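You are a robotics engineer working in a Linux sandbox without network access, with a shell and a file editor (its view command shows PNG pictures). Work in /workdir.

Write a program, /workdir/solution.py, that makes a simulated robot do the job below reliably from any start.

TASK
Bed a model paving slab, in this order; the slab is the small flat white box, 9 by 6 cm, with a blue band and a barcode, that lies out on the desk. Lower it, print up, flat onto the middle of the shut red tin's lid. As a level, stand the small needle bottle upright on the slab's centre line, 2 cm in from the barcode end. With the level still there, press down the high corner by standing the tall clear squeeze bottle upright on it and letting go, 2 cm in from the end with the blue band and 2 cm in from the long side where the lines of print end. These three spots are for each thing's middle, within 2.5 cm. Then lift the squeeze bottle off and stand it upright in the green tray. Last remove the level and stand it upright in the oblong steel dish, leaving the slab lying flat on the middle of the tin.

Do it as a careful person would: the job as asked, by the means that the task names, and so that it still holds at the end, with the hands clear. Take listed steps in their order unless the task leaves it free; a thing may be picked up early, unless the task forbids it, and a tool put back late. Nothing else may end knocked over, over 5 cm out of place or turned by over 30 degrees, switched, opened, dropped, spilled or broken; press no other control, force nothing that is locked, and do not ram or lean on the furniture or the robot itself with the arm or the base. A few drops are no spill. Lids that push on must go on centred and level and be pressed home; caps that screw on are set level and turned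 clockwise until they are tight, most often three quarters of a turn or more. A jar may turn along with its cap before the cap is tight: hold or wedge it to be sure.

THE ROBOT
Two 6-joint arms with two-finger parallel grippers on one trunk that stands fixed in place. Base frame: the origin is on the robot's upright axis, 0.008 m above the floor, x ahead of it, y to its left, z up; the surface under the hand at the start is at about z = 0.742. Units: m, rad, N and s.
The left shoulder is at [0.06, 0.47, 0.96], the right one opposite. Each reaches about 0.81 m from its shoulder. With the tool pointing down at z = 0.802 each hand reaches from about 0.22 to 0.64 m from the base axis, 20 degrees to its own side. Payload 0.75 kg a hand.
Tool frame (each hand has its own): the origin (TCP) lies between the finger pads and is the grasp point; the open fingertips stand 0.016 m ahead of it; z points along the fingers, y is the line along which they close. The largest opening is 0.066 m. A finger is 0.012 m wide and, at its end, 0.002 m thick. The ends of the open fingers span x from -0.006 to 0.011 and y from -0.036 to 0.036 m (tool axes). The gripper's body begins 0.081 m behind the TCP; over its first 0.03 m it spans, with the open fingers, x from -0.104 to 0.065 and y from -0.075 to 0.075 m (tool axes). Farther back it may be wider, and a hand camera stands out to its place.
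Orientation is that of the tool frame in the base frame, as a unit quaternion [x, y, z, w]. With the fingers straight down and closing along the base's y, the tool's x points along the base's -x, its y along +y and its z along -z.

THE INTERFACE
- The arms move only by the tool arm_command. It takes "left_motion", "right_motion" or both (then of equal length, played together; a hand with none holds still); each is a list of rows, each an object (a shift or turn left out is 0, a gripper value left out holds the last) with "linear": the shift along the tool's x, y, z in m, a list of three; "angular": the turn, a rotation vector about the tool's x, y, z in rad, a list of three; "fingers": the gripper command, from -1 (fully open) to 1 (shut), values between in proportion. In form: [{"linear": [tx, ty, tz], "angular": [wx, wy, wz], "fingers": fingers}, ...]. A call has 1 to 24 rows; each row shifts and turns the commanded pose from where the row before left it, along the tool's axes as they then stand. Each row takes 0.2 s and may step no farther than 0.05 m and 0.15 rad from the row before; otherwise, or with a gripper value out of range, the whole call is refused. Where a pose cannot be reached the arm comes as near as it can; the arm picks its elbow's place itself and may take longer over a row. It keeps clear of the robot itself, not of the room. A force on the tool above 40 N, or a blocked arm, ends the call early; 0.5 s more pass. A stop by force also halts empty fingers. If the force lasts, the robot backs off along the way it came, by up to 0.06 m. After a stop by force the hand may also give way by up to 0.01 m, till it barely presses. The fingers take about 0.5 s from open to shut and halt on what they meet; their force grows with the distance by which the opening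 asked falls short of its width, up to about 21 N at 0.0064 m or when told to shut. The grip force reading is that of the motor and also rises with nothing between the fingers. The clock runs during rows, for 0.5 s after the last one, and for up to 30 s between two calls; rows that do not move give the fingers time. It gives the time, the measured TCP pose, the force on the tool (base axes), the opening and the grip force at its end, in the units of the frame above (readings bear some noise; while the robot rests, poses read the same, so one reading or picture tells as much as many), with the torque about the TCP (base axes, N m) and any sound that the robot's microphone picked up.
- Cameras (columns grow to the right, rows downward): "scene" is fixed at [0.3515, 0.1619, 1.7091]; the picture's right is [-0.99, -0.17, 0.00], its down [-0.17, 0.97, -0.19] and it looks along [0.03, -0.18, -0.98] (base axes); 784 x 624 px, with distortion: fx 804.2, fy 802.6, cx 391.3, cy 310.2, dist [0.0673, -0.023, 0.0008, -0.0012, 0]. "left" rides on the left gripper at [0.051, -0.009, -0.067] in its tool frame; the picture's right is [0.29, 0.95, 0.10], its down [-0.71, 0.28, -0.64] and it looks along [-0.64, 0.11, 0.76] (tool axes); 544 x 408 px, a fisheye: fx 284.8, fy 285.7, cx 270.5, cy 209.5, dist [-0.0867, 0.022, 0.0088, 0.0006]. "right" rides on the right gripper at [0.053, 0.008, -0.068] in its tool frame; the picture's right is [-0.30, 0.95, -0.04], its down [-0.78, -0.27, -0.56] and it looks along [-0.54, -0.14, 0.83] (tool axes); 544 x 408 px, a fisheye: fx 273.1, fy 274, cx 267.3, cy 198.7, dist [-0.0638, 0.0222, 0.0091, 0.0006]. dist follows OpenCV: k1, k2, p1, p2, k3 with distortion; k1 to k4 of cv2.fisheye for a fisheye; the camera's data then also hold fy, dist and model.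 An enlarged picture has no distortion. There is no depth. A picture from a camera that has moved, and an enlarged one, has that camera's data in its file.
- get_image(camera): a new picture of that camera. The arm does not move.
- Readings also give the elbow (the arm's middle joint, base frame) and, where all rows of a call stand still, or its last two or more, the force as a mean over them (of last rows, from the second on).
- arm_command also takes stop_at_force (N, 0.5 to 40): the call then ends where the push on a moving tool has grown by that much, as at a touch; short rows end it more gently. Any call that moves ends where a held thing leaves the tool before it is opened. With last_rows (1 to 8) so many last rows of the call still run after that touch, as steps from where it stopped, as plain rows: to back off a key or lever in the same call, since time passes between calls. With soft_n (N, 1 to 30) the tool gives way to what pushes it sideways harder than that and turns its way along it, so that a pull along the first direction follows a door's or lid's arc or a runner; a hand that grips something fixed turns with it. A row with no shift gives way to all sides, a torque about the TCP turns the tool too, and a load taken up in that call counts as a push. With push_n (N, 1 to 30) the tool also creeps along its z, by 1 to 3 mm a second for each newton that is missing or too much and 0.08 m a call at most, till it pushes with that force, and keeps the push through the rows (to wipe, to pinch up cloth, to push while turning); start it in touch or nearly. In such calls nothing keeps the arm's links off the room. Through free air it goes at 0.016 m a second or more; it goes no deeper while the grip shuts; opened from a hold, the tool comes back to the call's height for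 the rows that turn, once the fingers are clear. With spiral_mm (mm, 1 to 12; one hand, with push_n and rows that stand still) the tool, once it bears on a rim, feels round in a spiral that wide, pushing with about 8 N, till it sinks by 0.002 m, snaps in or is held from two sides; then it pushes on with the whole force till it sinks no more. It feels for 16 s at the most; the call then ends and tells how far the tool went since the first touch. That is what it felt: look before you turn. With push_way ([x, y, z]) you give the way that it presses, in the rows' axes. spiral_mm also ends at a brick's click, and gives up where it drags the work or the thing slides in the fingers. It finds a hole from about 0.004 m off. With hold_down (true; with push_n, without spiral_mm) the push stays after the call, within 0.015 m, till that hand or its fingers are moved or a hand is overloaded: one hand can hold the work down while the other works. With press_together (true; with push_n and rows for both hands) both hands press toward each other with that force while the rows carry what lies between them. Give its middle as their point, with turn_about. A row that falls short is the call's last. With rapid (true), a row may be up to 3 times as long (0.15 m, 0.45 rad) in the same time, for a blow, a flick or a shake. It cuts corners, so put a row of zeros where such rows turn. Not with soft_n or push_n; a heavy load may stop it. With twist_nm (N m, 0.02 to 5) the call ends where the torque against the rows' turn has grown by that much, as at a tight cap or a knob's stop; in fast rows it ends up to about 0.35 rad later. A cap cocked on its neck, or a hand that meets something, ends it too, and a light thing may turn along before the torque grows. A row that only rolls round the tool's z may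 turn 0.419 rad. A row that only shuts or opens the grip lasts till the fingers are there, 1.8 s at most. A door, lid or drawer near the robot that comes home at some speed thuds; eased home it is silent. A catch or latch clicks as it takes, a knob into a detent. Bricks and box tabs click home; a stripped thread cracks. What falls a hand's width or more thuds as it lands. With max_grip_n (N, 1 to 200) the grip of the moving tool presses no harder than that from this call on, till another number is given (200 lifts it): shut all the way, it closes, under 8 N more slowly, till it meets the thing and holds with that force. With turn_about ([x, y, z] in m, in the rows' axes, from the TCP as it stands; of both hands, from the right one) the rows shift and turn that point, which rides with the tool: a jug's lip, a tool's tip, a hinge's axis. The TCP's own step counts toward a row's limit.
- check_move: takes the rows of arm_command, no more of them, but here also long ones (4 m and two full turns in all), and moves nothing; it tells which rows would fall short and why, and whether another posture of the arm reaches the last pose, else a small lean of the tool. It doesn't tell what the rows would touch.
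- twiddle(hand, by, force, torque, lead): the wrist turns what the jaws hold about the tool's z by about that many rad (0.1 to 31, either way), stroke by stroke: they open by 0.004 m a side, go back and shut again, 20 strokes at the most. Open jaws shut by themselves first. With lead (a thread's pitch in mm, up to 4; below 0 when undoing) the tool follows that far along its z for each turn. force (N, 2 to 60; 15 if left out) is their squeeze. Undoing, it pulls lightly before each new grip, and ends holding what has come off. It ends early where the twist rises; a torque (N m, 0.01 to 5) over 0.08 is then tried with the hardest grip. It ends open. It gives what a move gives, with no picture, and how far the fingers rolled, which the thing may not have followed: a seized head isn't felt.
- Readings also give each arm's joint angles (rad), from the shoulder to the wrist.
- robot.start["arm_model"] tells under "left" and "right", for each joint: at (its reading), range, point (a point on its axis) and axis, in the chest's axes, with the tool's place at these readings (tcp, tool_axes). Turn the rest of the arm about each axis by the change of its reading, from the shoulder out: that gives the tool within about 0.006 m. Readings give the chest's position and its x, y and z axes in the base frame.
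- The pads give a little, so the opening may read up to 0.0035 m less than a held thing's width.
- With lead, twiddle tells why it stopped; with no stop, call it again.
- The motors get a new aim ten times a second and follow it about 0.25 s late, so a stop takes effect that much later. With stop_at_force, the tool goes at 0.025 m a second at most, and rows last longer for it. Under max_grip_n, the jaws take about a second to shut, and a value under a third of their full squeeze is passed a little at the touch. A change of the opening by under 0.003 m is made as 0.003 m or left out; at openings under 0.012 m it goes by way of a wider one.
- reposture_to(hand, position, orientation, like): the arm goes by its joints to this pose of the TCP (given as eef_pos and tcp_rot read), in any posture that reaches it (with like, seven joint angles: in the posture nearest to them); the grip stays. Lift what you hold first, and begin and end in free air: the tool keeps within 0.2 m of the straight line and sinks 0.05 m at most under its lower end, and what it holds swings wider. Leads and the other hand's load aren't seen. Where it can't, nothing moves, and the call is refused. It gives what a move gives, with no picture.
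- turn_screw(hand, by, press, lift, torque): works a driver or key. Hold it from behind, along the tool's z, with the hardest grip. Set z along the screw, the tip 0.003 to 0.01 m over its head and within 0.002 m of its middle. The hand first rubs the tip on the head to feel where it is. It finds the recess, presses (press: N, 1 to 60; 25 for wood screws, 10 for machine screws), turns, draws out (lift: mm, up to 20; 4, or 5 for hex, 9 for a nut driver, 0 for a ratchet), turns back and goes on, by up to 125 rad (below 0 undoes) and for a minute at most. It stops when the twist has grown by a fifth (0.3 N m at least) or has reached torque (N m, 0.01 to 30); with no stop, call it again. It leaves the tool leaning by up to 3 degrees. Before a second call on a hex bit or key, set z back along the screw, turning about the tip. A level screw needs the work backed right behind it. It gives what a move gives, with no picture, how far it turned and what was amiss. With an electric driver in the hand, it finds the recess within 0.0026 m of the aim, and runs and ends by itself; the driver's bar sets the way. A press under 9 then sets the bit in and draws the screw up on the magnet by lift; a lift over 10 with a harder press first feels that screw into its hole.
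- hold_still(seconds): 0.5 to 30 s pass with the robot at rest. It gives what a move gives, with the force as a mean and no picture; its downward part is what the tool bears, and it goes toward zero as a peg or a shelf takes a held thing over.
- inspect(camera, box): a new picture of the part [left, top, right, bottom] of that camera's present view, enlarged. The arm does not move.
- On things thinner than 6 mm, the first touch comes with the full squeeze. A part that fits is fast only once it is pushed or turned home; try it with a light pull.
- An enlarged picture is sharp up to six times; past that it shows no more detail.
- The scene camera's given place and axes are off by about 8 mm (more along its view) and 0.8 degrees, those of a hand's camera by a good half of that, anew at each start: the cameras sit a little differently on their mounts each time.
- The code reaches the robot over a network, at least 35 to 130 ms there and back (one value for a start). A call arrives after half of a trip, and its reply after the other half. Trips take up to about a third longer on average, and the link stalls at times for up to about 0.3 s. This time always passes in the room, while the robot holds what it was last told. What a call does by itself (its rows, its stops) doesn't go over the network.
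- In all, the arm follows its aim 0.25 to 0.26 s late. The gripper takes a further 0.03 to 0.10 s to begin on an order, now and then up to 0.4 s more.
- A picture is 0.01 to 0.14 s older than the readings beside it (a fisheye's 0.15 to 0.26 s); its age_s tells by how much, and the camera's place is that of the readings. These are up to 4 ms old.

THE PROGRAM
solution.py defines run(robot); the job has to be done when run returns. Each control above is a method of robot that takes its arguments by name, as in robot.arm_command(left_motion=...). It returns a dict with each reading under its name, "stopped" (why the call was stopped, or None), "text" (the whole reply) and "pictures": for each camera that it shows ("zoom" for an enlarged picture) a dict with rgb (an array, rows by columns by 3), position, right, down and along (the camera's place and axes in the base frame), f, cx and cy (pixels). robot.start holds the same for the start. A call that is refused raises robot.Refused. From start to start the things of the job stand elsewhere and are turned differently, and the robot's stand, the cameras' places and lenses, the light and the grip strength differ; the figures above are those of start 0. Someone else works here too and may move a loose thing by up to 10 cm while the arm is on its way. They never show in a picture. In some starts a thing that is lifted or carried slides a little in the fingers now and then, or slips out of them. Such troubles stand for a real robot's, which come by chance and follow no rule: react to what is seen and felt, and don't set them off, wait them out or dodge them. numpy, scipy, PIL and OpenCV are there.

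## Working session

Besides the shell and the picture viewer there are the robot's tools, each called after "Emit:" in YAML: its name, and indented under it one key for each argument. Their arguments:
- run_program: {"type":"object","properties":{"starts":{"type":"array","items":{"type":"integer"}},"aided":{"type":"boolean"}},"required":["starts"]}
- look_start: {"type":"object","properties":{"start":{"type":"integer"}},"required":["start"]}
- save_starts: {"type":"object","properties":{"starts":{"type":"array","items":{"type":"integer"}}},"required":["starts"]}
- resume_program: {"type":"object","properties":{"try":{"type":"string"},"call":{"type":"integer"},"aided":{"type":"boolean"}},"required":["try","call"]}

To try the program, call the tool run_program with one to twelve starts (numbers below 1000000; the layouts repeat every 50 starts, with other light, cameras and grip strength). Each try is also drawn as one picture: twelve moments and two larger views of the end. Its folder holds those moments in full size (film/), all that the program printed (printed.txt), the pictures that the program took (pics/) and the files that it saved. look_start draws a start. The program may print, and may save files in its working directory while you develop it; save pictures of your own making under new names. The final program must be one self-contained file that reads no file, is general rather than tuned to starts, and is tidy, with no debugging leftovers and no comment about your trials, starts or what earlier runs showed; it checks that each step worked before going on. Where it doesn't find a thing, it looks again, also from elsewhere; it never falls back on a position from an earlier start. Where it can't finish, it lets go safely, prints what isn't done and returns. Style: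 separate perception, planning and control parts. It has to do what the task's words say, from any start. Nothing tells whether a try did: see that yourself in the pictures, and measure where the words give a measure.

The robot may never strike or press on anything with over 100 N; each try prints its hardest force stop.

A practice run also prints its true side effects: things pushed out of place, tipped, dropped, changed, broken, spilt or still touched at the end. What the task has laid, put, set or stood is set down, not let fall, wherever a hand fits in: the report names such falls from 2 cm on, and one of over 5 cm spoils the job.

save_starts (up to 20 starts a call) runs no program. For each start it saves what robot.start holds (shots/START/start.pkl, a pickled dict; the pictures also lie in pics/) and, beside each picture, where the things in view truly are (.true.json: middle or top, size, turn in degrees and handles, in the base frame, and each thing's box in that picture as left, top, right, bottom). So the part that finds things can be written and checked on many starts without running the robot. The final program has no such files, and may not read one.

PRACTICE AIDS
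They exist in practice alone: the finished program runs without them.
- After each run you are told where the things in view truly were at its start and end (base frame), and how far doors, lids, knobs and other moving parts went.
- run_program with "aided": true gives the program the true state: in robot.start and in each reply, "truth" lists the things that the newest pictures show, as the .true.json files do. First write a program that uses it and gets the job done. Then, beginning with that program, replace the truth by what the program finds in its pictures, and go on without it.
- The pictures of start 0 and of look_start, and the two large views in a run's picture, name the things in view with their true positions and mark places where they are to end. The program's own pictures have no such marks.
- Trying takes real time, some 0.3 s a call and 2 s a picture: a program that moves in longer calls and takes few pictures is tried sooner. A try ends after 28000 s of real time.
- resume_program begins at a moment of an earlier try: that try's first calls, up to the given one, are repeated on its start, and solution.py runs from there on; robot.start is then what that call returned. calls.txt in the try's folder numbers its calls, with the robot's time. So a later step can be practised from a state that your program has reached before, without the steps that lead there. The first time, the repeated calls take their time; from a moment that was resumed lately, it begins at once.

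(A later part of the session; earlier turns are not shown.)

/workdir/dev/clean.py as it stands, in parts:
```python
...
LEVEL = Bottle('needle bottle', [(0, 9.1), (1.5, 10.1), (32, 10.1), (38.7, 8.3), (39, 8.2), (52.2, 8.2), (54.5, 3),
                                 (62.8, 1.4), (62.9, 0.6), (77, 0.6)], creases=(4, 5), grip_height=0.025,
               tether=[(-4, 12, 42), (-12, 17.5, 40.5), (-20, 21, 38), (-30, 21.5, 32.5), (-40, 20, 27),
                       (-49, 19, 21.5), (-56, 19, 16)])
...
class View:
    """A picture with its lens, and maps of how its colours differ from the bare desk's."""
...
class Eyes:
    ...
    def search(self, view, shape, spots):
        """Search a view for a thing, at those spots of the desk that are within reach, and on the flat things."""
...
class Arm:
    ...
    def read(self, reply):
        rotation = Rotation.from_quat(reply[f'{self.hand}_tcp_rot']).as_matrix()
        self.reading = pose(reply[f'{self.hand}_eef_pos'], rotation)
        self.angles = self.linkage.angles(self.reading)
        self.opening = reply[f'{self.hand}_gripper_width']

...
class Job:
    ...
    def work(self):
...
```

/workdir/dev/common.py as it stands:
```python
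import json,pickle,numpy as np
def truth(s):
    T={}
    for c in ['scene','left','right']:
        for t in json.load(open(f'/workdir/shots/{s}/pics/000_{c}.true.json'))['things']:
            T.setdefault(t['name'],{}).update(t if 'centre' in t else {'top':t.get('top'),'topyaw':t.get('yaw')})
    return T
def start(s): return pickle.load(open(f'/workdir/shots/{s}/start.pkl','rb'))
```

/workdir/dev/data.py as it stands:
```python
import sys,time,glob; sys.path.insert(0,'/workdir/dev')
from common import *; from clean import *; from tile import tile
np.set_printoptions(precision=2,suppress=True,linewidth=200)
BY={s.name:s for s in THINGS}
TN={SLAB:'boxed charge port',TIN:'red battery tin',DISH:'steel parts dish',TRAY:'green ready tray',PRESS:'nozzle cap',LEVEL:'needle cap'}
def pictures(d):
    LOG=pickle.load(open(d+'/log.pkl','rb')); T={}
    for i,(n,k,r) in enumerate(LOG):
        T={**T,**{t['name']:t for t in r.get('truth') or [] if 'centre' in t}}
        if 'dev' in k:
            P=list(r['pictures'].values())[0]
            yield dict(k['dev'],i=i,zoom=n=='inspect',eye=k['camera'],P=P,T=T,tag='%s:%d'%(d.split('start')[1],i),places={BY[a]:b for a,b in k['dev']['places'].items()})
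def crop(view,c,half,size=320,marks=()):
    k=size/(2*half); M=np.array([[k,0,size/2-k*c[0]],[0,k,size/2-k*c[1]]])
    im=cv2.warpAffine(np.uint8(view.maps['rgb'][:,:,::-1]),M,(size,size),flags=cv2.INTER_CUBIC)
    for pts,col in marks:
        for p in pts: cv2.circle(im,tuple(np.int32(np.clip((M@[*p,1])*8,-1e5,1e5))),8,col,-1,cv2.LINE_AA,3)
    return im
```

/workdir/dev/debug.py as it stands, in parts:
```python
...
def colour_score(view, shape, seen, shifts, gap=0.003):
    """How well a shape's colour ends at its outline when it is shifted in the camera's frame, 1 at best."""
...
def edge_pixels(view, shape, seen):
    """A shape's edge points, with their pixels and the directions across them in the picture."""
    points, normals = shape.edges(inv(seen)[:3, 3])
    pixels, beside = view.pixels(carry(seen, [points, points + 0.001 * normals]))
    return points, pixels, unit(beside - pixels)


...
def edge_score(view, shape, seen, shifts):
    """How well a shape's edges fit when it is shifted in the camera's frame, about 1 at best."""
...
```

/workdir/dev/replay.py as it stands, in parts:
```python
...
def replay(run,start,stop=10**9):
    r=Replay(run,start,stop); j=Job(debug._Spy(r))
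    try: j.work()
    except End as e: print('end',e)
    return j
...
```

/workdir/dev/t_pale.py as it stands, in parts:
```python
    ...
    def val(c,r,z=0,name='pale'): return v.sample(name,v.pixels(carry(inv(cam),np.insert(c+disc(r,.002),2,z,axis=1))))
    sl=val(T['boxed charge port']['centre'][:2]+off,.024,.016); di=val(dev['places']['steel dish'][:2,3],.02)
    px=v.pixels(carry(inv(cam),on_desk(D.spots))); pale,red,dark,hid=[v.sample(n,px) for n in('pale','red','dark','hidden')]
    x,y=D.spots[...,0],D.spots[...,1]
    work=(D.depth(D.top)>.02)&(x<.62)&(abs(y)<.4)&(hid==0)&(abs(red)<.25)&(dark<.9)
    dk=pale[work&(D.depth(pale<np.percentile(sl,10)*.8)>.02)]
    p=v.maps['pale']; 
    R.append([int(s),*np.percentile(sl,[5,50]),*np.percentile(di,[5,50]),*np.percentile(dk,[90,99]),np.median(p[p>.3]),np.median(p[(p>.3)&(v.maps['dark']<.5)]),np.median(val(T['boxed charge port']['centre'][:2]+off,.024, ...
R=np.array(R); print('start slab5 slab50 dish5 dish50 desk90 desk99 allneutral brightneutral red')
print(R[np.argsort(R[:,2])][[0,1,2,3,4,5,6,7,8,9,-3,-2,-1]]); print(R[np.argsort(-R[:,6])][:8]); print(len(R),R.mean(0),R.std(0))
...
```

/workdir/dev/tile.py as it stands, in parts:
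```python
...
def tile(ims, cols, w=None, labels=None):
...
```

```bash
cd /workdir && sed -i "s/sl=val(T\['boxed charge port'\]\['centre'\]\[:2\]+off,.024,.016)/sl=val(dev['places']['slab'][:2,3] if 'slab' in dev['places'] else T['boxed charge port']['centre'][:2]+off,.02,.016)/; s/np.percentile(sl,10)\*.8/np.median(sl)*.7/" dev/t_pale.py && OMP_NUM_THREADS=1 python dev/t_pale.py 2>&1 | tail -30
```

```text
Traceback (most recent call last):
  File "/workdir/dev/t_pale.py", line 15, in <module>
    R.append([int(s),*np.percentile(sl,[5,50]),*np.percentile(di,[5,50]),*np.percentile(dk,[90,99]),np.median(p[p>.3]),np.median(p[(p>.3)&(v.maps['dark']<.5)]),np.median(val(T['boxed charge port']['centre'][:2]+off,.024,.016,'red'))])
                                                                          ~~~~~~~~~~~~~^^^^^^^^^^^^
IndexError: index -1 is out of bounds for axis 0 with size 0
```

```bash
cd /workdir && python - <<'E'
s=open('dev/t_pale.py').read()
s=s.replace("    p=v.maps['pale']; \n","    p=v.maps['pale']\n    if not len(dk): print('skip',s,np.median(sl),work.sum(),list(dev['places'])); continue\n").replace("&(x<.62)&(abs(y)<.4)","&(norm(D.spots-dev['places']['red tin'][:2,3],axis=-1)<.35)")
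open('dev/t_pale.py','w').write(s)
E
OMP_NUM_THREADS=1 python dev/t_pale.py 2>&1 | tail -32
```

```text
Traceback (most recent call last):
  File "/workdir/dev/t_pale.py", line 7, in <module>
    off=dev['places']['red tin'][:2,3]-T['red battery tin']['centre'][:2]
        ~~~~~~~~~~~~~^^^^^^^^^^^
KeyError: 'red tin'
```

```bash
cd /workdir && python - <<'E'
s=open('dev/t_pale.py').read()
s=s.replace("    off=dev","    if 'red tin' not in dev['places']: print('notin',s,list(dev['places'])); continue\n    off=dev")
open('dev/t_pale.py','w').write(s)
E
OMP_NUM_THREADS=1 python dev/t_pale.py 2>&1 | tail -32; cat dev/tail.py
```

```text
notin 15 ['green tray', 'slab', 'steel dish', 'squeeze bottle', 'needle bottle']
notin 21 ['green tray', 'slab', 'steel dish', 'squeeze bottle', 'needle bottle']
start slab5 slab50 dish5 dish50 desk90 desk99 allneutral brightneutral red
[[164.     0.5    0.52   0.6    0.62   0.04   0.12   0.55   0.48  -0.12]
 [161.     0.63   0.65   0.75   0.77   0.02   0.13   0.71   0.7   -0.13]
 [ 14.     0.61   0.65   0.7    0.72   0.05   0.2    0.67   0.58  -0.08]
 [ 30.     0.66   0.67   0.77   0.78   0.06   0.13   0.7    0.65  -0.1 ]
 [172.     0.68   0.7    0.79   0.81   0.02   0.08   0.64   0.68  -0.06]
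 [152.     0.66   0.71   0.71   0.76   0.04   0.12   0.75   0.73  -0.12]
 [ 31.     0.7    0.75   0.78   0.8    0.04   0.12   0.74   0.77  -0.09]
 [ 29.     0.79   0.81   0.88   0.91   0.03   0.1    0.81   0.77  -0.06]
 [ 28.     0.79   0.84   0.92   0.95   0.02   0.07   0.88   0.79  -0.08]
 [ 33.     0.82   0.85   0.89   0.93   0.03   0.16   0.77   0.81  -0.02]
 [ 10.     1.27   1.29   1.27   1.28   0.12   0.3    1.32   1.29   0.1 ]
 [ 34.     1.26   1.3    1.3    1.32   0.11   0.35   1.34   1.29  -0.01]
 [ 36.     1.28   1.3    1.44   1.45   0.13   0.42   1.29   1.22   0.09]]
[[165.     1.21   1.25   1.39   1.41   0.07   0.59   1.41   1.4    0.05]
 [167.     0.98   1.     1.11   1.12   0.09   0.5    0.99   0.96  -0.06]
 [ 23.     1.17   1.19   1.25   1.27   0.07   0.49   1.26   1.28   0.05]
 [173.     1.12   1.15   1.22   1.24   0.07   0.48   1.18   1.2    0.01]
 [ 32.     1.21   1.24   1.3    1.33   0.08   0.48   1.25   1.26  -0.01]
 [  9.     1.08   1.11   1.25   1.26   0.06   0.45   1.22   1.24   0.05]
 [ 12.     1.15   1.17   1.27   1.29   0.07   0.43   1.25   1.27   0.06]
 [ 36.     1.28   1.3    1.44   1.45   0.13   0.42   1.29   1.22   0.09]]
57 [80.79  1.    1.03  1.09  1.11  0.07  0.25  1.06  1.04 -0.01] [69.45  0.19  0.19  0.21  0.21  0.03  0.12  0.21  0.21  0.06]
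[0.82 0.86 0.71 0.71 0.01 0.08] [1.52 1.55 1.71 1.74 0.13 0.5 ] [0.1  0.1  0.13 0.13 0.03 0.09]
[0.75 0.86 0.71 0.72 0.01 0.08] [1.09 1.14 1.24 1.29 0.13 0.52] [0.06 0.05 0.1  0.1  0.03 0.09]


# ---- development logging ----
import pickle, time, traceback, functools
_run = run
_NAME = {SLAB:'boxed charge port',TIN:'red battery tin',DISH:'steel parts dish',TRAY:'green ready tray',PRESS:'nozzle cap',LEVEL:'needle cap'}
_LOG, _TXT, _TRUE, _CLOCK = [], [], {}, [0, 0]
def _say(*a):
    _TXT.append('%3d %6.1f ' % (len(_LOG) - 1, _CLOCK[0]) + ' '.join(str(x) for x in a))
def _mm(v): return np.round(np.array(v) * 1000, 1).tolist()
def _note(r):
    _CLOCK[0] = r.get('clock', _CLOCK[0])
    for t in r.get('truth') or []:
        if 'centre' in t and t['name'] in _NAME.values():
            old = _TRUE.get(t['name'])
            if old and (norm(np.subtract(old['centre'], t['centre'])) > 0.0015 or abs(old.get('tilt', 0) - t.get('tilt', 0)) > 1):
                _say('      TRUE', t['name'], t['centre'], 'yaw', t.get('yaw'), 'tilt', t.get('tilt'))
            if not old or norm(np.subtract(old['centre'], t['centre'])) > 0.0015 or abs(old.get('tilt', 0) - t.get('tilt', 0)) > 1: _TRUE[t['name']] = t
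class _Spy:
    def __init__(s, robot):
        s.robot, s.start, s.Refused = robot, robot.start, robot.Refused
        for h in ('left', 'right'):
            if h not in s.start['pictures']: s.start['pictures'][h] = robot.get_image(camera=h)['pictures'][h]
        _LOG.append(('start', {}, s.start)); _note(s.start)
    def __getattr__(s, name):
        def call(**k):
            r = getattr(s.robot, name)(**k); _LOG.append((name, k, r)); _note(r)
            if r.get('stopped'): _say('STOPPED', r['stopped'])
            for l in r.get('text', '').splitlines():
                if 'sound' in l.lower() or 'heard' in l.lower(): _say('SOUND', l)
            return r
        return call
def _wrap(cls, name, after=None, before=None):
    f = getattr(cls, name, None)
    if f is None: return
    @functools.wraps(f)
    def g(*a, **k):
        if before: before(*a, **k)
        try: r = f(*a, **k)
        except SETBACKS as e:
            if not hasattr(e, 'said'): e.said = 1; _say('TROUBLE', e if isinstance(e, Trouble) else traceback.format_exc())
            raise
        if after: after(r, *a, **k)
        return r
    setattr(cls, name, g)
def _err(w):
    return ' '.join('%s%s' % (s.name[:3], np.int32(np.round(_mm(p[:2, 3] - _TRUE[_NAME[s]]['centre'][:2]))).tolist()) for s, p in w.places().items() if _NAME[s] in _TRUE)
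_S, _LO = [0], set()
_wrap(World, 'fuse', lambda r, *a: _S.__setitem__(0, r[0]))
_wrap(World, 'loosened', lambda r, w, sp, sh, *a: _LO.add(sh))
_wrap(World, 'absorb', lambda r, w, v, ss: ss and _say('   see', v.eye, ' '.join('%s%s %.2f/%.2f' % (getattr(e.shape, 'name', 'tip')[:3], '?' if e.shape not in r else '!' if e.shape in _LO else '', e.support, e.visible) for e in ss), 'S=%.0f' % _S[0]), lambda *a: _LO.clear())
_wrap(Eyes, 'adopt', lambda r, e, f, rest: r and _say('  ADOPT', f.shape.name, _mm(e.world.place(f.shape)[:3, 3]), 'yaw %.0f' % np.degrees(heading(e.world.place(f.shape)))))
_H = [0]
_wrap(Eyes, 'hand_view', lambda r, e, a: a.load and _say('  held', 'NOT SEEN' if a.held is _H[0] else (_mm(carry(a.held, a.load.grip_height * UP) - carry(_H[0], a.load.grip_height * UP)), np.degrees(rotation_vector(a.held @ inv(_H[0]))).round(1).tolist())), lambda e, a: _H.__setitem__(0, a.held))
_wrap(Eyes, 'survey', lambda r, e, *a: _say('survey missing', [s.name for s in r], 'desk %.4f' % e.world.part('desk')[0], _err(e.world)))
_wrap(Arm, 'reach', lambda r, a, goal, *x, **k: _say('  reach miss', _mm(a.miss(goal)), _mm(rotation_vector(inv(goal) @ a.tool)), 'at', _mm(a.tool[:3, 3])))
_wrap(Arm, 'follow', lambda r, a, legs, *x, **k: _say('    go', a.hand[0], 'err', _mm(a.tool[:3, 3] - a.world.tool(a.hand, legs[-1][-1])[:3, 3]), 'q', np.int32(np.round(_mm(a.angles - legs[-1][-1]))).tolist(), 'z %.1f' % (a.tool[2, 3] * 1000)))
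_wrap(Arm, 'set_fingers', lambda r, a, *x, **k: _say('  fingers', x, a.opening, _mm(a.tool[:3, 3])))
_wrap(Planner, 'transfer', lambda r, p, sh, *a: _say('PLAN', sh.name, r.hand, 'cost %.1f' % r.cost, r.hand and ('lean %.0f' % np.degrees(np.arccos(-r.grip[2, 2])), _mm(r.grip[:3, 3]), 'from', _mm(p.places[sh][:3, 3]), 'to', _mm(r.place[:3, 3]))))
for _n in ('pick', 'put', 'calibrate', 'take', 'free_hands'):
    _wrap(Job, _n, None, (lambda n: lambda j, *a, **k: _say(n.upper(), _err(j.world)))(_n))
_wrap(Job, 'work', lambda r, j: _say('JOINTS', *[np.int32(1e3 * j.world.part((h, 'joints'))).tolist() for h in j.arms]))
_V = []
def _keep(r, e, *a):
    _V.append((r, max(i for i, x in enumerate(_LOG) if x[0] in ('get_image', 'inspect')), e.world.places()))
for _n in ('hand_view', 'scene_view', 'enlarged'): _wrap(Eyes, _n, _keep)
def _tag(r, e, *a, **k):
    w = e.world
    for v, j, before in _V:
        arm = e.arms.get(v.eye)
        _LOG[j][1]['dev'] = dict(camera=w.camera(v), places={s.name: p for s, p in {**before, **w.places()}.items()}, reading=v.reading, lens=w.lens(v), opening=arm and arm.opening, load=arm and arm.load and arm.load.name, held=arm and arm.held, desk=w.part('desk')[0])
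    _V.clear()
for _n in ('look', 'first_look', 'survey', 'search_below'): _wrap(Eyes, _n, _tag)
def run(robot):
    t = time.process_time()
    try: _run(_Spy(robot))
    except Exception:
        _say(traceback.format_exc()); print(traceback.format_exc()[-400:])
    print('calls', len(_LOG), 'clock', _CLOCK[0], 'cpu %.0f' % (time.process_time() - t))
    open('trace.txt', 'w').write('\n'.join(_TXT) + '\n')
    if type(robot).__name__ != 'Replay': pickle.dump(_LOG, open('log.pkl', 'wb'))
_wrap(Job, 'lower', lambda r, j, a, p: _say('  lowered off', _mm((inv(p) @ a.tool @ a.held)[:3, 3]), 'tilt %.1f' % np.degrees(np.arccos(min(1, (inv(p) @ a.tool @ a.held)[2, 2])))))
_wrap(Planner, 'drag', lambda r, p: r.hand and _say('PLAN drag', r.hand, 'cost %.1f' % r.cost, 'by', _mm((r.place - p.places[SLAB])[:2, 3])))
```

```bash
cd /workdir && cat runs/024_start167/printed.txt; dev/tr 24 167 22 130 'go \|reach miss\|survey\|see scene' | head -90
```

```text
Trouble: the slab slid in the fingers.
Trouble: the slab slid in the fingers.
Trouble: the slab slid in the fingers.
Trouble: the slab doesn't come to rest.
Trouble: no way to set the slab down.
Trouble: no way to set the slab down.
Trouble: no way to set the slab down.
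Trouble: no way to set the slab down.
Trouble: no way to set the slab down.
Trouble: no way to set the slab down.
Trouble: no way to set the slab down.
Not done: the slab is still to go to the red tin.
Not done: the needle bottle is still to go to the slab.
Not done: the squeeze bottle is still to go to the slab.
Not done: the squeeze bottle is still to go to the green tray.
Not done: the needle bottle is still to go to the steel dish.
calls 118 clock 218.1 cpu 24
22 fingers (0.066,) 0.066 [423.1,-129.1,102.0]
24 see right red 0.89/0.59 sla 0.96/1.00 ste 1.00/0.39 nee 0.72/1.00 S=3
26 see right red 0.90/0.26 sla 0.94/1.00 ste 0.95/0.28 nee 0.84/0.30 S=6
29 TRUE boxed charge port [0.495,-0.121,0.759] yaw 93.0 tilt 0
29 fingers (0,) 0.0585 [495.7,-121.7,20.4]
30 TRUE boxed charge port [0.496,-0.121,0.789] yaw 93.0 tilt 1
31 held ([12.9,0.7,12.1],[-0.9,24.0,-0.1])
31 see right red 0.90/0.38 S=2
32 TRUE boxed charge port [0.489,-0.12,0.786] yaw 92.0 tilt 24
34 TRUE boxed charge port [0.49,-0.12,0.777] yaw 92.0 tilt 24
36 held ([3.7,-0.5,0.4],[-1.1,1.9,-0.4])
36 lowered off [1.7,-1.0,-3.5] tilt 1.6
37 TRUE boxed charge port [0.494,-0.12,0.759] yaw 92.0 tilt 0
37 fingers (0.066,3) 0.0636 [486.2,-120.7,33.5]
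39 see right red 0.87/0.89 ste 0.98/0.71 nee 0.60/1.00 sla 0.80/1.00 S=7
41 fingers (0.066,) 0.0636 [387.8,-126.7,240.3]
46 TAKE red[6,1] ste[6,1] squ[6,1] nee[6,0] sla[7,0]
46 PLAN slab right cost 7.8 ('lean 40',[-0.0,6.1,20.7],'from',[500.7,-119.6,0.0],'to',[491.3,46.8,38.0])
46 PICK red[6,1] ste[6,1] squ[6,1] nee[6,0] sla[7,0]
49 see right red 0.86/0.86 ste 0.93/0.55 sla 0.96/1.00 S=3
50 fingers (0.066,) 0.0636 [424.7,-122.8,103.1]
52 see right red 0.87/0.59 ste 1.00/0.41 nee 0.76/1.00 sla 0.96/1.00 S=3
54 see right red 0.87/0.30 ste 0.95/0.28 nee 0.79/0.35 sla 0.96/1.00 S=7
57 fingers (0,) 0.0585 [494.0,-119.2,21.3]
58 TRUE boxed charge port [0.493,-0.122,0.786] yaw 92.0 tilt 1
59 held ([12.6,0.4,12.2],[-0.2,24.0,0.1])
59 see right red 0.90/0.38 S=1
60 TRUE boxed charge port [0.489,-0.12,0.785] yaw 92.0 tilt 24
61 TRUE boxed charge port [0.491,-0.116,0.775] yaw 93.0 tilt 22
62 TRUE boxed charge port [0.491,-0.117,0.773] yaw 93.0 tilt 19
64 held ([-2.0,-1.0,-3.5],[-0.4,-1.8,-0.1])
64 lowered off [2.4,-0.1,0.5] tilt 2.1
65 TRUE boxed charge port [0.494,-0.117,0.759] yaw 93.0 tilt 0
65 fingers (0.066,3) 0.066 [486.8,-117.9,31.3]
67 see right red 0.82/0.96 ste 1.00/0.75 nee 0.64/1.00 sla 0.78/1.00 S=6
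73 TAKE red[7,1] ste[6,1] squ[6,1] nee[6,0] sla[6,0]
73 PLAN slab right cost 7.8 ('lean 40',[-0.0,6.1,20.7],'from',[500.5,-117.3,0.0],'to',[491.8,46.8,38.0])
73 PICK red[7,1] ste[6,1] squ[6,1] nee[6,0] sla[6,0]
76 see right red 0.85/0.89 ste 0.93/0.57 sla 0.97/1.00 S=2
77 fingers (0.066,) 0.066 [423.5,-119.3,103.9]
80 see right red 0.87/0.61 ste 0.97/0.43 nee 0.68/1.00 sla 0.96/1.00 S=2
83 see right red 0.89/0.25 ste 0.95/0.28 nee 0.80/0.32 sla 0.95/1.00 S=6
86 TRUE boxed charge port [0.494,-0.114,0.761] yaw 93.0 tilt 0
86 fingers (0,) 0.0585 [496.2,-114.3,23.4]
87 TRUE boxed charge port [0.494,-0.116,0.787] yaw 93.0 tilt 1
88 held ([-4.2,-1.5,24.3],[-0.7,20.8,-0.2])
88 see right red 0.83/0.39 S=0
89 TRUE boxed charge port [0.47,-0.115,0.778] yaw 92.0 tilt 21
90 TRUE boxed charge port [0.47,-0.117,0.778] yaw 92.0 tilt 21
91 TRUE boxed charge port [0.473,-0.114,0.771] yaw 92.0 tilt 16
92 TRUE boxed charge port [0.473,-0.114,0.77] yaw 93.0 tilt 14
93 held ([-3.2,1.4,12.6],[0.3,1.6,0.1])
93 see right ste 0.95/0.25 S=10
94 TRUE boxed charge port [0.457,-0.119,0.783] yaw 93.0 tilt 15
94 TRUE steel parts dish [0.385,-0.142,0.757] yaw 90.0 tilt 0
95 TRUE boxed charge port [0.459,-0.119,0.77] yaw 93.0 tilt 15
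96 TRUE boxed charge port [0.46,-0.117,0.771] yaw 93.0 tilt 15
98 held ([-14.6,0.4,22.4],[1.0,-0.7,0.9])
98 see right ste 0.83/0.30 S=5
99 TRUE boxed charge port [0.431,-0.122,0.781] yaw 94.0 tilt 14
99 TRUE steel parts dish [0.36,-0.144,0.757] yaw 94.0 tilt 0
100 TRUE boxed charge port [0.433,-0.121,0.769] yaw 94.0 tilt 13
101 TRUE boxed charge port [0.433,-0.119,0.769] yaw 95.0 tilt 13
102 TRUE boxed charge port [0.435,-0.117,0.77] yaw 95.0 tilt 13
102 TRUE steel parts dish [0.361,-0.142,0.757] yaw 94.0 tilt 0
103 held ([5.2,-0.9,-15.7],[-0.5,-1.4,-0.4])
103 see right red? 0.78/0.72 ste 0.94/0.45 S=15
103 TROUBLE the slab doesn't come to rest
103 FREE_HANDS red[7,1] ste[38,2] squ[6,1] nee[7,0]
104 fingers (0,) 0.0585 [430.7,-117.3,28.8]
105 held ([-5.8,-1.2,9.4],[0.5,-0.1,0.3])
105 see right red? 0.76/0.71 ste 0.94/0.45 S=14
105 TROUBLE no way to set the slab down
105 FREE_HANDS red[7,1] ste[39,2] squ[6,1] nee[7,0]
106 fingers (0,) 0.0585 [430.0,-117.5,28.9]
107 held ([-6.6,-0.7,11.4],[-0.3,-0.0,-0.2])
107 see right red? 0.76/0.72 ste 0.89/0.49 S=5
107 TROUBLE no way to set the slab down
107 FREE_HANDS red[7,1] ste[39,2] squ[6,1] nee[7,0]
108 fingers (0,) 0.0585 [430.1,-117.2,28.9]
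109 held ([-3.0,-0.7,5.1],[0.3,0.0,0.2])
109 see right red? 0.76/0.71 ste 0.89/0.49 S=5
109 TROUBLE no way to set the slab down
109 FREE_HANDS red[7,1] ste[39,2] squ[6,1] nee[7,0]
110 fingers (0,) 0.0585 [430.4,-117.0,29.0]
111 held ([4.1,-0.8,-7.1],[0.2,0.0,0.1])
111 see right red? 0.74/0.71 ste 0.92/0.47 S=5
111 TROUBLE no way to set the slab down
111 FREE_HANDS red[6,1] ste[39,1] squ[6,1] nee[7,0]
112 fingers (0,) 0.0585 [430.5,-116.7,29.1]
```

```bash
cd /workdir && cat dev/show.py dev/t_held.py dev/t_held2.py; OMP_NUM_THREADS=1 python dev/show.py 24:167:31:SLAB 24:167:36:SLAB 24:167:88:SLAB; cat src/5_control.py
```

```text
from t_box import *
ims=[];L=[]
for a in sys.argv[1:]:
    run,s,i,n=a.split(':'); sh=eval(n)
    for p in pictures(f'runs/{int(run):03d}_start{s}'):
        if p['i']!=int(i): continue
        v=View(p['P'],p['eye'],None,1.25) if p['zoom'] else mkview(p); pl=p['places'][sh]; v=clear(v,p,sh); cam=p['camera']
        c=scan(v,cam,sh,edge_score,shift(*-pl[:2,3])@pl,pl[:2,3]+disc(.014,.001),(0,),1,.003)
        e=lock_on(v,sh,inv(cam)@(c+[pl])[0]); seen=e.seen if e else inv(cam)@pl
        v.maps['rgb'][v.maps['hidden']>0,2]+=50; v.maps['rgb']=v.maps['rgb'].clip(0,255)
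        px=edge_pixels(v,sh,seen)[1]; lo,hi=px.clip(0,v.size).min(0),px.clip(0,v.size).max(0)
        ims.append(crop(v,(lo+hi)/2,(hi-lo).max()*.6+15,400,[(px,(255,0,255))]+([(e.pixels,(0,255,0))] if e else []))); L.append(a+(' %.2f/%.2f c%d'%(e.support,e.visible,len(c)) if e else ''))
cv2.imwrite('view/a.png',tile(ims,min(4,len(ims)),None,L))
from data import *
import glob
CAP={SLAB:('boxed charge port',.008),LEVEL:('needle cap',.0587),PRESS:('nozzle cap',.0953)}
rng=np.random.default_rng(1); out=[]
D=sorted(sum([glob.glob(f'runs/{int(a):03d}_*') for a in sys.argv[2:]],[]))
for d in D[int(sys.argv[1])::2]:
    for p in pictures(d):
        if p['zoom'] or p['eye']=='scene' or not p['load']: continue
        sh=BY[p['load']]; nm,h=CAP[sh]; T=p['T']
        z=T[nm]['centre'][2]-h-(T['red battery tin']['centre'][2]-.018)
        out.append(dict(P=p['P'],eye=p['eye'],lens=p['lens'],held=p['held'],camera=p['camera'],load=p['load'],opening=p['opening'],z=z,tag=d[5:8]+':'+p['tag']))
pickle.dump(out,open(f'/tmp/held{sys.argv[1]}.pkl','wb')); print(len(out))
from data import *
rng=np.random.default_rng(1); R={}
for p in pickle.load(open(f'/tmp/held{sys.argv[1]}.pkl','rb')):
    sh=BY[p['load']]
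    if sh.name[:3] not in sys.argv[2]: continue
    v=View(p['P'],p['eye']); tool=p['camera']@inv(p['lens']); across=turn(x=np.pi/2)
    true=inv(tool)@shift(z=p['z']-(tool@p['held'])[2,3])@tool@p['held']
    sl=rng.choice([0,sh.height/4]); lower=inv(tool)@shift(z=sl-sh.height/8)@tool@true
    if len(sys.argv)>3: v=v.behind([carry(inv(p['lens']),finger_points(s,p['opening']+float(sys.argv[3]))) for s in (1,-1)],0)
    e=sight(v,across@p['lens'],sh,across@lower,0.024,24)
    dz=1000*((p['camera']@e.seen)[2,3]-p['z']) if e else np.nan
    R.setdefault(sh.name,[]).append((dz,e.support if e else np.nan))
    if not abs(dz)<4: print(p['tag'],sh.name[:3],'slide %.0f dz %.1f'%(sl*1e3,dz),e and '%.2f'%e.support,'lean %.0f'%np.degrees(np.arcsin(p['held'][0,2])))
for k,a in R.items(): a=np.array(a); print(k,len(a),'dz sd %.1f'%np.nanstd(a[:,0]),'support',np.nanpercentile(a[:,1],[0,5,50]).round(2))

# =============================================================================
# Control
# =============================================================================

class Trouble(Exception):
    """A step didn't go as planned; the job looks again and goes on from what it sees."""


class Lag:
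    """By how much each soft joint's command must lead it, against friction and the arm's weight."""
    FRICTION = np.array([0.0027, 0.0195, 0.0085, 0.002, 0.004, 0.0033])
    SAG = np.array([0, -0.055, 0, 0, 0, 0])  # for each metre that the wrist reaches out
    AT_REST = np.array([0, -0.016, 0, 0, 0, 0])  # of an arm that was told to stay where it is

    def __init__(self, linkage):
        self.linkage, self.friction, self.bias = linkage, self.FRICTION, np.zeros(6)

    def lead(self, angles, ways):
        """The lead for joints that turn these ways (1, -1 or 0 each)."""
        out = self.linkage.upper * np.sin(angles[1]) + self.linkage.fore * np.sin(angles[1] + angles[2])
        return self.bias + out * self.SAG + ways * self.friction

    def learn(self, angles, ways, command):
        error = np.clip(command - angles - self.lead(angles, ways), -0.02, 0.02) * np.abs(ways)
        self.bias = self.bias + 0.2 * error
        self.friction = np.clip(self.friction + 0.08 * error * ways, 0.6 * self.FRICTION, 1.6 * self.FRICTION)


class Arm:
    """One arm and its gripper, driven through the joints' friction by their readings."""
    GRIP_FORCE = 12

    def __init__(self, robot, hand, world):
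        self.robot, self.hand, self.world = robot, hand, world
        self.linkage = world.linkages[hand]
        self.lag = Lag(self.linkage)
        self.parking = np.array([-1.9 * np.sign(self.linkage.shoulder[1]), -0.25, 2.05, 0, 1.34, 0])
        self.read(robot.start)
        self.command = self.angles + Lag.AT_REST
        self.lens = inv(self.reading) @ View(robot.start['pictures'][hand], hand).told
        self.load = self.held = None  # what is in the fingers, and its pose in the tool frame

    @property
    def tool(self):
        return self.world.tool(self.hand, self.angles)

    def read(self, reply):
        rotation = Rotation.from_quat(reply[f'{self.hand}_tcp_rot']).as_matrix()
        self.reading = pose(reply[f'{self.hand}_eef_pos'], rotation)
        self.angles = self.linkage.angles(self.reading)
        self.opening = reply[f'{self.hand}_gripper_width']

    def send(self, rows):
        """Play rows; where they don't run to their end, the command starts again from where the arm is."""
        for part in np.array_split(rows, -(-len(rows) // 24)):
            before = self.angles
            try:
                reply = self.robot.arm_command(**{f'{self.hand}_motion': list(part)}, max_grip_n=self.GRIP_FORCE)
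            except self.robot.Refused as refusal:
                self.command = before + self.lag.lead(before, 0)
                raise Trouble(f'the {self.hand} arm refused a move ({refusal})')
            self.read(reply)
            if reply['stopped']:
                self.command = self.angles + Lag.AT_REST
                raise Trouble(f"the {self.hand} arm stopped ({reply['stopped']})")
            if 'out of reach' in reply['text']:
                self.command = self.angles + self.lag.lead(self.angles, np.sign(self.angles - before))
                raise Trouble(f'the {self.hand} arm fell short')

    def step(self, before, after):
        """The tool's shift and rotation vector from one set of angles to another."""
        change = inv(self.linkage.tool(before)) @ self.linkage.tool(after)
        return change[:3, 3], rotation_vector(change)

    def rows_to(self, command):
        """The rows that bring the command to these angles."""
        linear, angular = self.step(self.command, command)
        if norm(linear) > 0.048 or norm(angular) > 0.145:
            return self.rows_to((self.command + command) / 2) + self.rows_to(command)
        self.command = command
        return [{'linear': linear.tolist(), 'angular': angular.tolist()}]

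    def paced(self, leg, pace):
        """A leg cut into rows of pace metres at most, easing in and out."""
        marks = [0.0]
        for before, after in zip(leg, leg[1:]):
            linear, angular = self.step(before, after)
            bend = abs(after[2] - before[2]) / min(after[2], 1.2)  # friction reads as a large force on a straight arm
            marks.append(marks[-1] + max(norm(linear), norm(angular) / 4, bend / 3) / pace)
        rows = np.arange(int(marks[-1] + min(3.0, 4 * np.sqrt(marks[-1]))) + 1)
        speeds = np.minimum(np.minimum(rows, rows[::-1]) + 1, 4)
        reached = np.cumsum(speeds) / speeds.sum() * marks[-1]
        return np.transpose([np.interp(reached, marks, joint) for joint in np.transpose(leg)])

    def follow(self, legs, pace):
        """Lead the joints along legs of angles and let them come to rest; gives the ways they last turned."""
        before, rows, ways, run = self.angles, [], np.zeros(6), np.zeros(6)
        for leg in legs:
            for angles in self.paced([before, *leg[1:]], pace):
                new_ways = np.sign(angles - before) * (np.abs(angles - before) > 1e-4)
                if not rows:  # take up the friction first, so that all joints set off together
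                    rows += self.rows_to(before + self.lag.lead(before, new_ways))
                run = np.where(new_ways == ways, run, 0) + np.abs(angles - before)
                before, ways = angles, new_ways
                rows += self.rows_to(angles + self.lag.lead(angles, ways))
        self.send(rows + [{}] * 2)
        return ways * (run > 0.008)

    def travel(self, legs, pace=0.03):
        """Follow legs through free air, and learn from how far the joints trail."""
        legs = [leg for leg in legs if norm(leg[-1] - leg[0]) > 1e-3]
        if legs:
            ways = self.follow(legs, pace)
            self.lag.learn(self.angles, ways, self.command)

    def angles_for(self, tool):
        """The angles for a pose, with the fingers tipped outward if it is out of reach otherwise."""
        angles = self.world.angles(self.hand, tool)
        tip = turn(0.01 * np.sin(angles[0]), -0.01 * np.cos(angles[0]))
        for _ in range(120):
            if angles[2] > np.interp(tool[2, 3], [0.14, 0.24], [0.5, 0.62]):
                break
            tool = pose(tool[:3, 3], (tip @ tool)[:3, :3])
            angles = self.world.angles(self.hand, tool)
        return np.clip(angles, Linkage.LOW - 0.05, Linkage.HIGH + 0.05)

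    def line(self, goal, start=None):
        """The leg that takes the tool straight to a pose."""
        start = self.tool if start is None else start
        change = inv(start) @ goal
        change = np.r_[change[:3, 3], rotation_vector(change)]
        return [self.angles_for(start @ nudge(share * change)) for share in np.linspace(0, 1, 8)]

    def miss(self, goal):
        """How far the tool is from a pose, in that pose's axes."""
        return (inv(goal) @ self.tool)[:3, 3]

    def reach(self, goal, pace=0.012):
        """Go straight to a pose in free air, and again if the tool comes to rest off it."""
        for _ in range(3):
            self.travel([self.line(goal)], pace)
            if norm(self.miss(goal) / [0.003, 0.002, 0.003]) < 1:
                break

    def feel_down(self, goal):
        """Sink to a pose and a little below, until the joints trail because something bears the load."""
        for depth in (0.004, 0.007, 0.010, 0.013):
            aim = shift(z=-depth) @ goal
            self.follow([self.line(aim)], 0.004)
            if self.tool[2, 3] - aim[2, 3] > min(0.004, 0.008 * self.linkage.reach(goal[:3, 3])):
                break
        self.relax()

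    def relax(self):
        """Take the lead off the joints, so that the hand stays put when its load changes."""
        self.send(self.rows_to(self.angles + self.lag.lead(self.angles, 0)))

    def set_fingers(self, opening, rows=1):
        """Open or shut the fingers, over so many rows."""
        widths = np.clip(np.linspace(self.opening, opening, rows + 1)[1:], 0, FULL_OPENING)
        self.send([{'fingers': 1 - 2 * width / FULL_OPENING} for width in widths.tolist()] + [{}] * 2)

    @property
    def parked(self):
        return np.abs(self.angles - self.parking).max() < 0.1

    def unstretch(self):
        """Bend a nearly straight arm, shoulder and elbow by turns: together, their friction reads as a hard push."""
        for _ in range(4):
            if self.angles[2] < Linkage.LOW[2]:
                for change in ([0, -0.15, -0.002, 0, 0, 0], [0, 0.002, 0.25, 0, 0, 0]):
                    self.travel([[self.angles, self.angles + change]])

    def park(self):
        """Lift the hand and fold the arm beside the trunk, out of the scene camera's way."""
        self.unstretch()
        if not self.parked:
            self.travel([[self.angles, np.r_[self.angles[0], self.parking[1:]], self.parking]], 0.035)Traceback (most recent call last):
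  File "/workdir/dev/show.py", line 7, in <module>
    v=View(p['P'],p['eye'],None,1.25) if p['zoom'] else mkview(p); pl=p['places'][sh]; v=clear(v,p,sh); cam=p['camera']
                                                                      ~~~~~~~~~~~^^^^
KeyError: <clean.Box object at 0x7fc852b5fe00>
```

View /workdir/view/a.png

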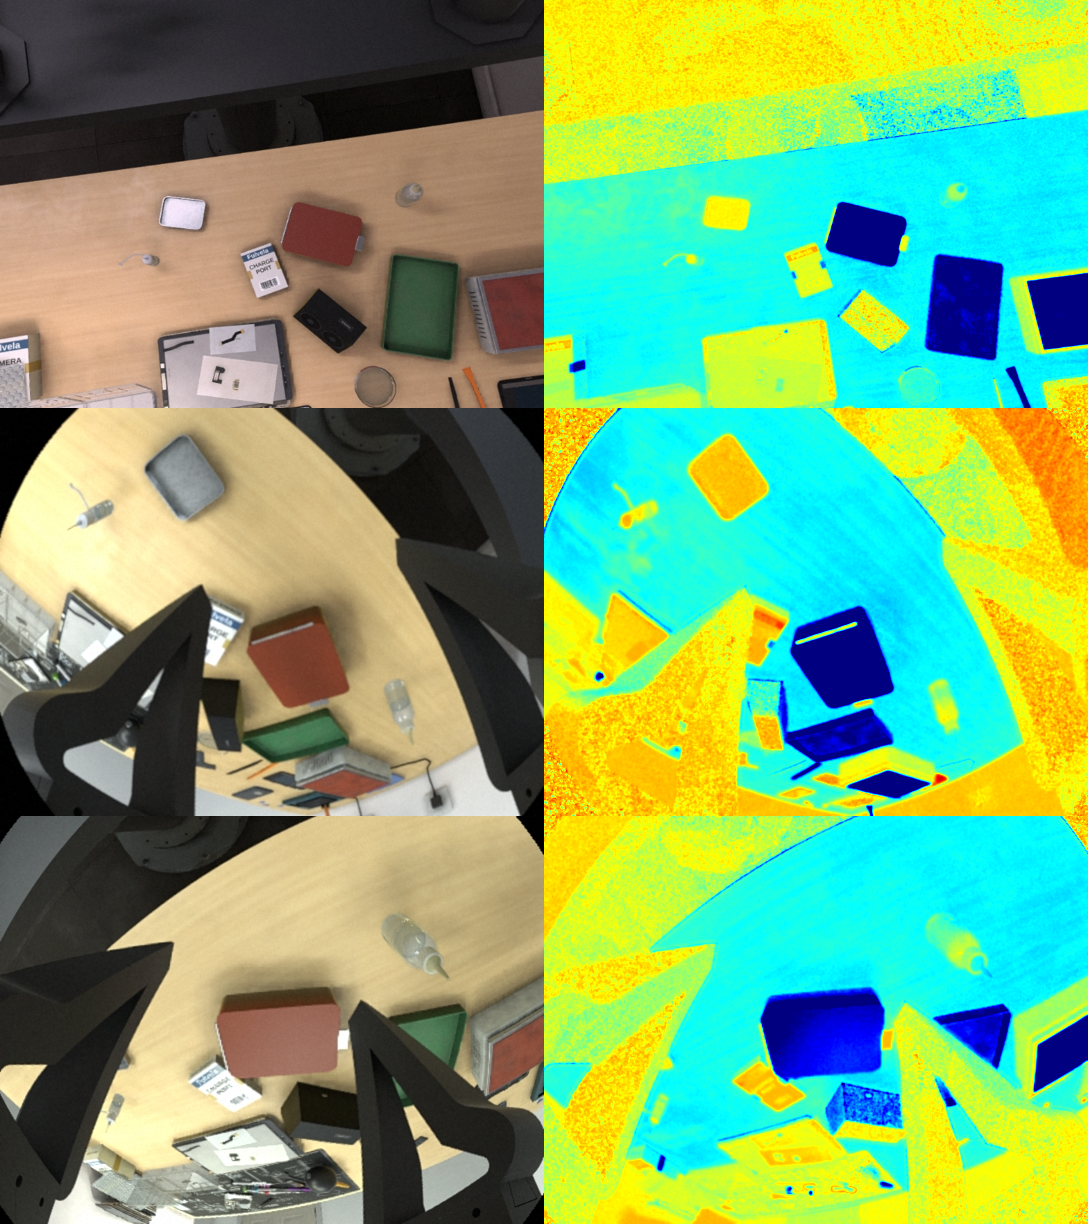

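```bash
cd /workdir && cat > dev/t_167.py <<'E'
from replay import *
from data import crop,tile
import debug
ims=[];L=[]
_s=debug.sight
def s(view,camera,shape,place,radius,degrees):
    r=_s(view,camera,shape,place,radius,degrees)
    if degrees==24:
        prior=inv(camera)@place
        e=_s(view,camera,shape,place,.008,4)
        for x in (r,e):
            print(x and (round(x.support,2),round(x.visible,2),edge_score(view,shape,x.seen,[(0,0,0)]),colour_score(view,shape,x.seen,[(0,0,0)],.002)))
        ims.append(crop(view,(272,204),230,520,[(edge_pixels(view,shape,r.seen)[1],(255,0,255)),(edge_pixels(view,shape,e.seen if e else prior)[1],(0,255,0))])); L.append('')
    return r
debug.sight=s
j=replay(24,167,88)
cv2.imwrite('/workdir/view/a.png',np.hstack([ims[0],ims[-1]]))
E
cd dev; OMP_NUM_THREADS=1 python t_167.py
```

```text
(np.float64(0.99), np.float64(1.0), array([1.67], dtype=float32), array([0.13], dtype=float32))
(np.float64(0.83), np.float64(1.0), array([1.34], dtype=float32), array([0.2], dtype=float32))
Trouble: the slab slid in the fingers.
(np.float64(0.84), np.float64(1.0), array([1.56], dtype=float32), array([-0.39], dtype=float32))
(np.float64(0.84), np.float64(1.0), array([1.56], dtype=float32), array([0.36], dtype=float32))
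(np.float64(0.99), np.float64(1.0), array([1.67], dtype=float32), array([-0.12], dtype=float32))
(np.float64(0.86), np.float64(1.0), array([1.41], dtype=float32), array([0.01], dtype=float32))
Trouble: the slab slid in the fingers.
(np.float64(0.84), np.float64(1.0), array([1.55], dtype=float32), array([0.54], dtype=float32))
(np.float64(0.77), np.float64(1.0), array([1.15], dtype=float32), array([0.72], dtype=float32))
(np.float64(0.95), np.float64(1.0), array([1.52], dtype=float32), array([0.13], dtype=float32))
(np.float64(0.86), np.float64(1.0), array([1.39], dtype=float32), array([0.12], dtype=float32))
Trouble: the slab slid in the fingers.
end (89, 'arm_command')
```

View /workdir/view/a.png

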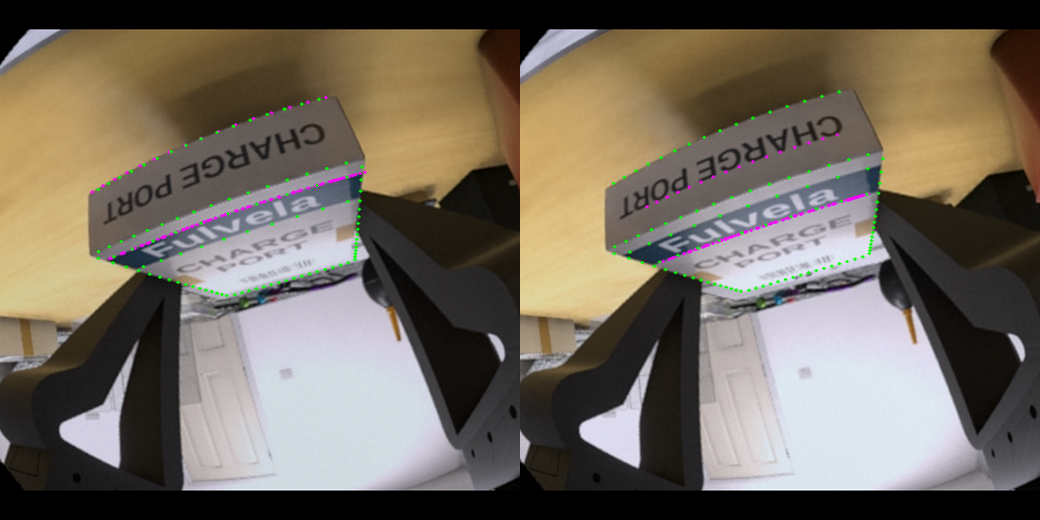

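```bash
cd /workdir && cat > dev/t_heldstat.py <<'E'
import re,glob,sys,numpy as np
R={}
for r in sys.argv[1:]:
  for f in sorted(glob.glob(f'runs/{int(r):03d}_*/trace.txt')):
    sh=None
    for l in open(f):
        m=re.search(r'PLAN (slab|needle|squeeze).*lean (\d+)',l)
        if m: sh,lean=m.groups()
        if ' held ' in l:
            v=[float(x) for x in re.findall(r'-?\d+\.\d+',l.split('held')[1])] or [np.nan]*6
            R.setdefault(sh,[]).append(v)
            if not (np.linalg.norm(v[:3])<6 and abs(v[4])<5) and '167' not in f and '020_start150' not in f: print(f[5:8],f.split('start')[1][:-10],l.split()[0],sh,lean,v)
for k,a in R.items(): a=np.abs(a); print(k,len(a),np.nanpercentile(a,[50,95],axis=0).round(1).tolist())
E
python dev/t_heldstat.py 16 17 18 19 20 24
```

```text
016 29 34 slab 10 [0.9, -0.1, 6.4, -0.2, 0.2, 0.1]
016 29 35 slab 10 [nan, nan, nan, nan, nan, nan]
016 29 35 slab 10 [nan, nan, nan, nan, nan, nan]
019 29 131 squeeze 0 [-1.0, 0.1, 23.3, -0.4, 0.2, -1.9]
019 34 75 needle 30 [nan, nan, nan, nan, nan, nan]
020 152 42 slab 20 [2.8, 0.2, 6.7, -0.3, 0.1, 0.5]
020 152 160 needle 30 [5.2, 0.1, 4.0, 0.0, 2.4, 0.0]
020 154 124 squeeze 30 [10.9, 0.7, 21.3, -0.9, -1.0, -0.7]
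020 155 32 slab 0 [-0.3, -0.3, 6.6, -0.8, 1.5, -0.3]
020 157 201 squeeze 10 [4.2, 0.3, 20.3, -0.2, 0.4, -0.6]
020 160 124 squeeze 10 [nan, nan, nan, nan, nan, nan]
020 160 124 squeeze 10 [nan, nan, nan, nan, nan, nan]
024 165 200 needle 30 [5.9, 0.1, 8.0, 0.4, -5.2, 0.1]
024 166 84 needle 20 [-5.5, -0.2, -5.2, -0.5, -16.0, 2.1]
024 166 89 needle 20 [6.4, 0.0, 1.9, 0.5, 10.3, -2.0]
024 166 120 needle 30 [3.4, -0.8, 1.5, 0.5, 7.1, 1.3]
024 166 125 needle 30 [-3.3, -0.2, -1.6, -0.2, -7.6, 0.9]
024 166 129 needle 30 [4.7, 0.7, 3.0, 0.5, 9.2, -2.6]
024 166 190 squeeze 0 [0.5, -0.3, 7.4, -0.0, 0.8, -0.0]
024 170 84 needle 20 [0.8, -0.3, -0.1, -0.1, -5.3, -0.6]
024 170 150 squeeze 20 [6.2, 0.2, 17.1, -0.0, -0.7, -1.5]
slab 146 [[0.3, 0.2, 0.5, 0.4, 0.2, 0.1], [5.0, 0.9, 12.0, 1.1, 1.6, 0.5]]
needle 226 [[0.4, 0.2, 0.6, 0.2, 0.6, 0.3], [2.3, 0.5, 2.5, 0.7, 2.9, 1.8]]
squeeze 200 [[0.2, 0.2, 0.4, 0.2, 0.4, 0.6], [0.9, 0.6, 2.0, 0.6, 1.0, 1.9]]
```

```bash
cd /workdir && python dev/t_heldstat.py 21 22 23 | tail -12; dev/tr 24 166 60 131 'go \|reach miss\|survey\|see ' | cut -c1-110; cat > dev/t_166.py <<'E'
from data import *
ims=[];L=[]
for s,calls in ((166,(84,89,120,125)),(165,(200,)),(170,(84,))):
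  for p in pictures(f'/workdir/runs/024_start{s}'):
    if p['i'] in calls:
        v=View(p['P'],p['eye']); px=edge_pixels(v,LEVEL,inv(p['lens'])@p['held'])[1]
        ims.append(crop(v,px.mean(0),130,400,[(px,(255,0,255))])); L.append(p['tag'])
cv2.imwrite('/workdir/view/a.png',tile(ims,3,None,L))
E
cd dev; OMP_NUM_THREADS=1 python t_166.py
```

```text
needle 6 [[0.4, 0.2, 1.1, 0.7, 0.2, 0.8], [2.6, 0.4, 2.8, 0.8, 1.0, 1.3]]
62 TAKE red[-6,-2] gre[-6,-2] ste[-8,-1] squ[-6,-2] nee[-7,-3] sla[-6,-2]
62 PLAN needle bottle right cost 3.5 ('lean 20',[3.3,-3.3,27.6],'from',[285.7,-267.6,0.0],'to',[330.5,95.9,54.
62 CALIBRATE red[-6,-2] gre[-6,-2] ste[-8,-1] squ[-6,-2] nee[-7,-3] sla[-6,-2]
70 TAKE red[-6,-1] gre[-6,-1] ste[-7,-1] squ[-6,-1] nee[-6,-2] sla[-6,-2]
70 PLAN needle bottle right cost 4.0 ('lean 20',[3.3,-3.3,27.6],'from',[287.1,-267.0,0.0],'to',[331.3,96.6,54.
70 PICK red[-6,-1] gre[-6,-1] ste[-7,-1] squ[-6,-1] nee[-6,-2] sla[-6,-2]
74 fingers (0.046,) 0.046 [314.9,-241.2,128.8]
82 fingers (0,) 0.0192 [296.5,-260.2,27.7]
83 TRUE needle cap [0.295,-0.262,0.842] yaw 91.0 tilt 1
84 held ([-5.5,-0.2,-5.2],[-0.5,-16.0,2.1])
85 TRUE needle cap [0.29,-0.262,0.818] yaw 94.0 tilt 15
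86 TRUE needle cap [0.29,-0.265,0.819] yaw 93.0 tilt 15
87 TRUE needle cap [0.288,-0.266,0.811] yaw 93.0 tilt 13
89 held ([6.4,0.0,1.9],[0.5,10.3,-2.0])
90 TRUE needle cap [0.289,-0.266,0.82] yaw 91.0 tilt 3
91 TRUE needle cap [0.286,-0.268,0.81] yaw 93.0 tilt 0
93 held ([1.5,0.1,-0.2],[-0.7,0.1,-0.4])
93 lowered off [-0.8,2.0,1.3] tilt 0.6
94 fingers (0.046,3) 0.046 [290.6,-261.9,23.9]
98 fingers (0.066,) 0.066 [323.1,-224.1,240.0]
102 TAKE red[-4,0] gre[-6,3] ste[-2,1] squ[-4,1] sla[-4,0] nee[-1,0]
102 PLAN needle bottle right cost 4.3 ('lean 30',[4.4,-2.5,26.7],'from',[285.4,-268.3,0.0],'to',[332.9,98.3,54
102 PICK red[-4,0] gre[-6,3] ste[-2,1] squ[-4,1] sla[-4,0] nee[-1,0]
106 fingers (0.046,) 0.046 [311.0,-216.3,120.0]
113 fingers (0,) 0.019 [288.0,-264.3,25.0]
114 TRUE needle cap [0.287,-0.267,0.842] yaw 93.0 tilt 0
115 held ([-1.1,-0.4,-1.7],[0.6,-3.5,-0.2])
115 PUT red[-4,0] gre[-6,3] ste[-3,1] squ[-4,1] sla[-4,0]
116 TRUE needle cap [0.359,-0.108,0.892] yaw 174.0 tilt 18
117 TRUE needle cap [0.338,0.094,0.901] yaw -104.0 tilt 4
118 held ([-0.3,-0.0,-0.3],[-1.5,-0.2,3.9])
119 TRUE needle cap [0.273,0.03,0.922] yaw -104.0 tilt 4
120 held ([3.4,-0.8,1.5],[0.5,7.1,1.3])
121 TRUE needle cap [0.336,0.097,0.899] yaw -99.0 tilt 4
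122 TRUE needle cap [0.336,0.098,0.874] yaw -99.0 tilt 4
123 TRUE needle cap [0.336,0.099,0.864] yaw -99.0 tilt 3
125 held ([-3.3,-0.2,-1.6],[-0.2,-7.6,0.9])
126 TRUE needle cap [0.337,0.097,0.87] yaw -97.0 tilt 5
127 TRUE boxed charge port [0.313,0.1,0.797] yaw 93.0 tilt 0
127 TRUE needle cap [0.339,0.1,0.864] yaw -98.0 tilt 4
129 held ([4.7,0.7,3.0],[0.5,9.2,-2.6])
130 TRUE needle cap [0.339,0.098,0.874] yaw -101.0 tilt 8
131 TRUE boxed charge port [0.314,0.102,0.797] yaw 93.0 tilt 0
131 TRUE needle cap [0.338,0.099,0.864] yaw -101.0 tilt 7
```

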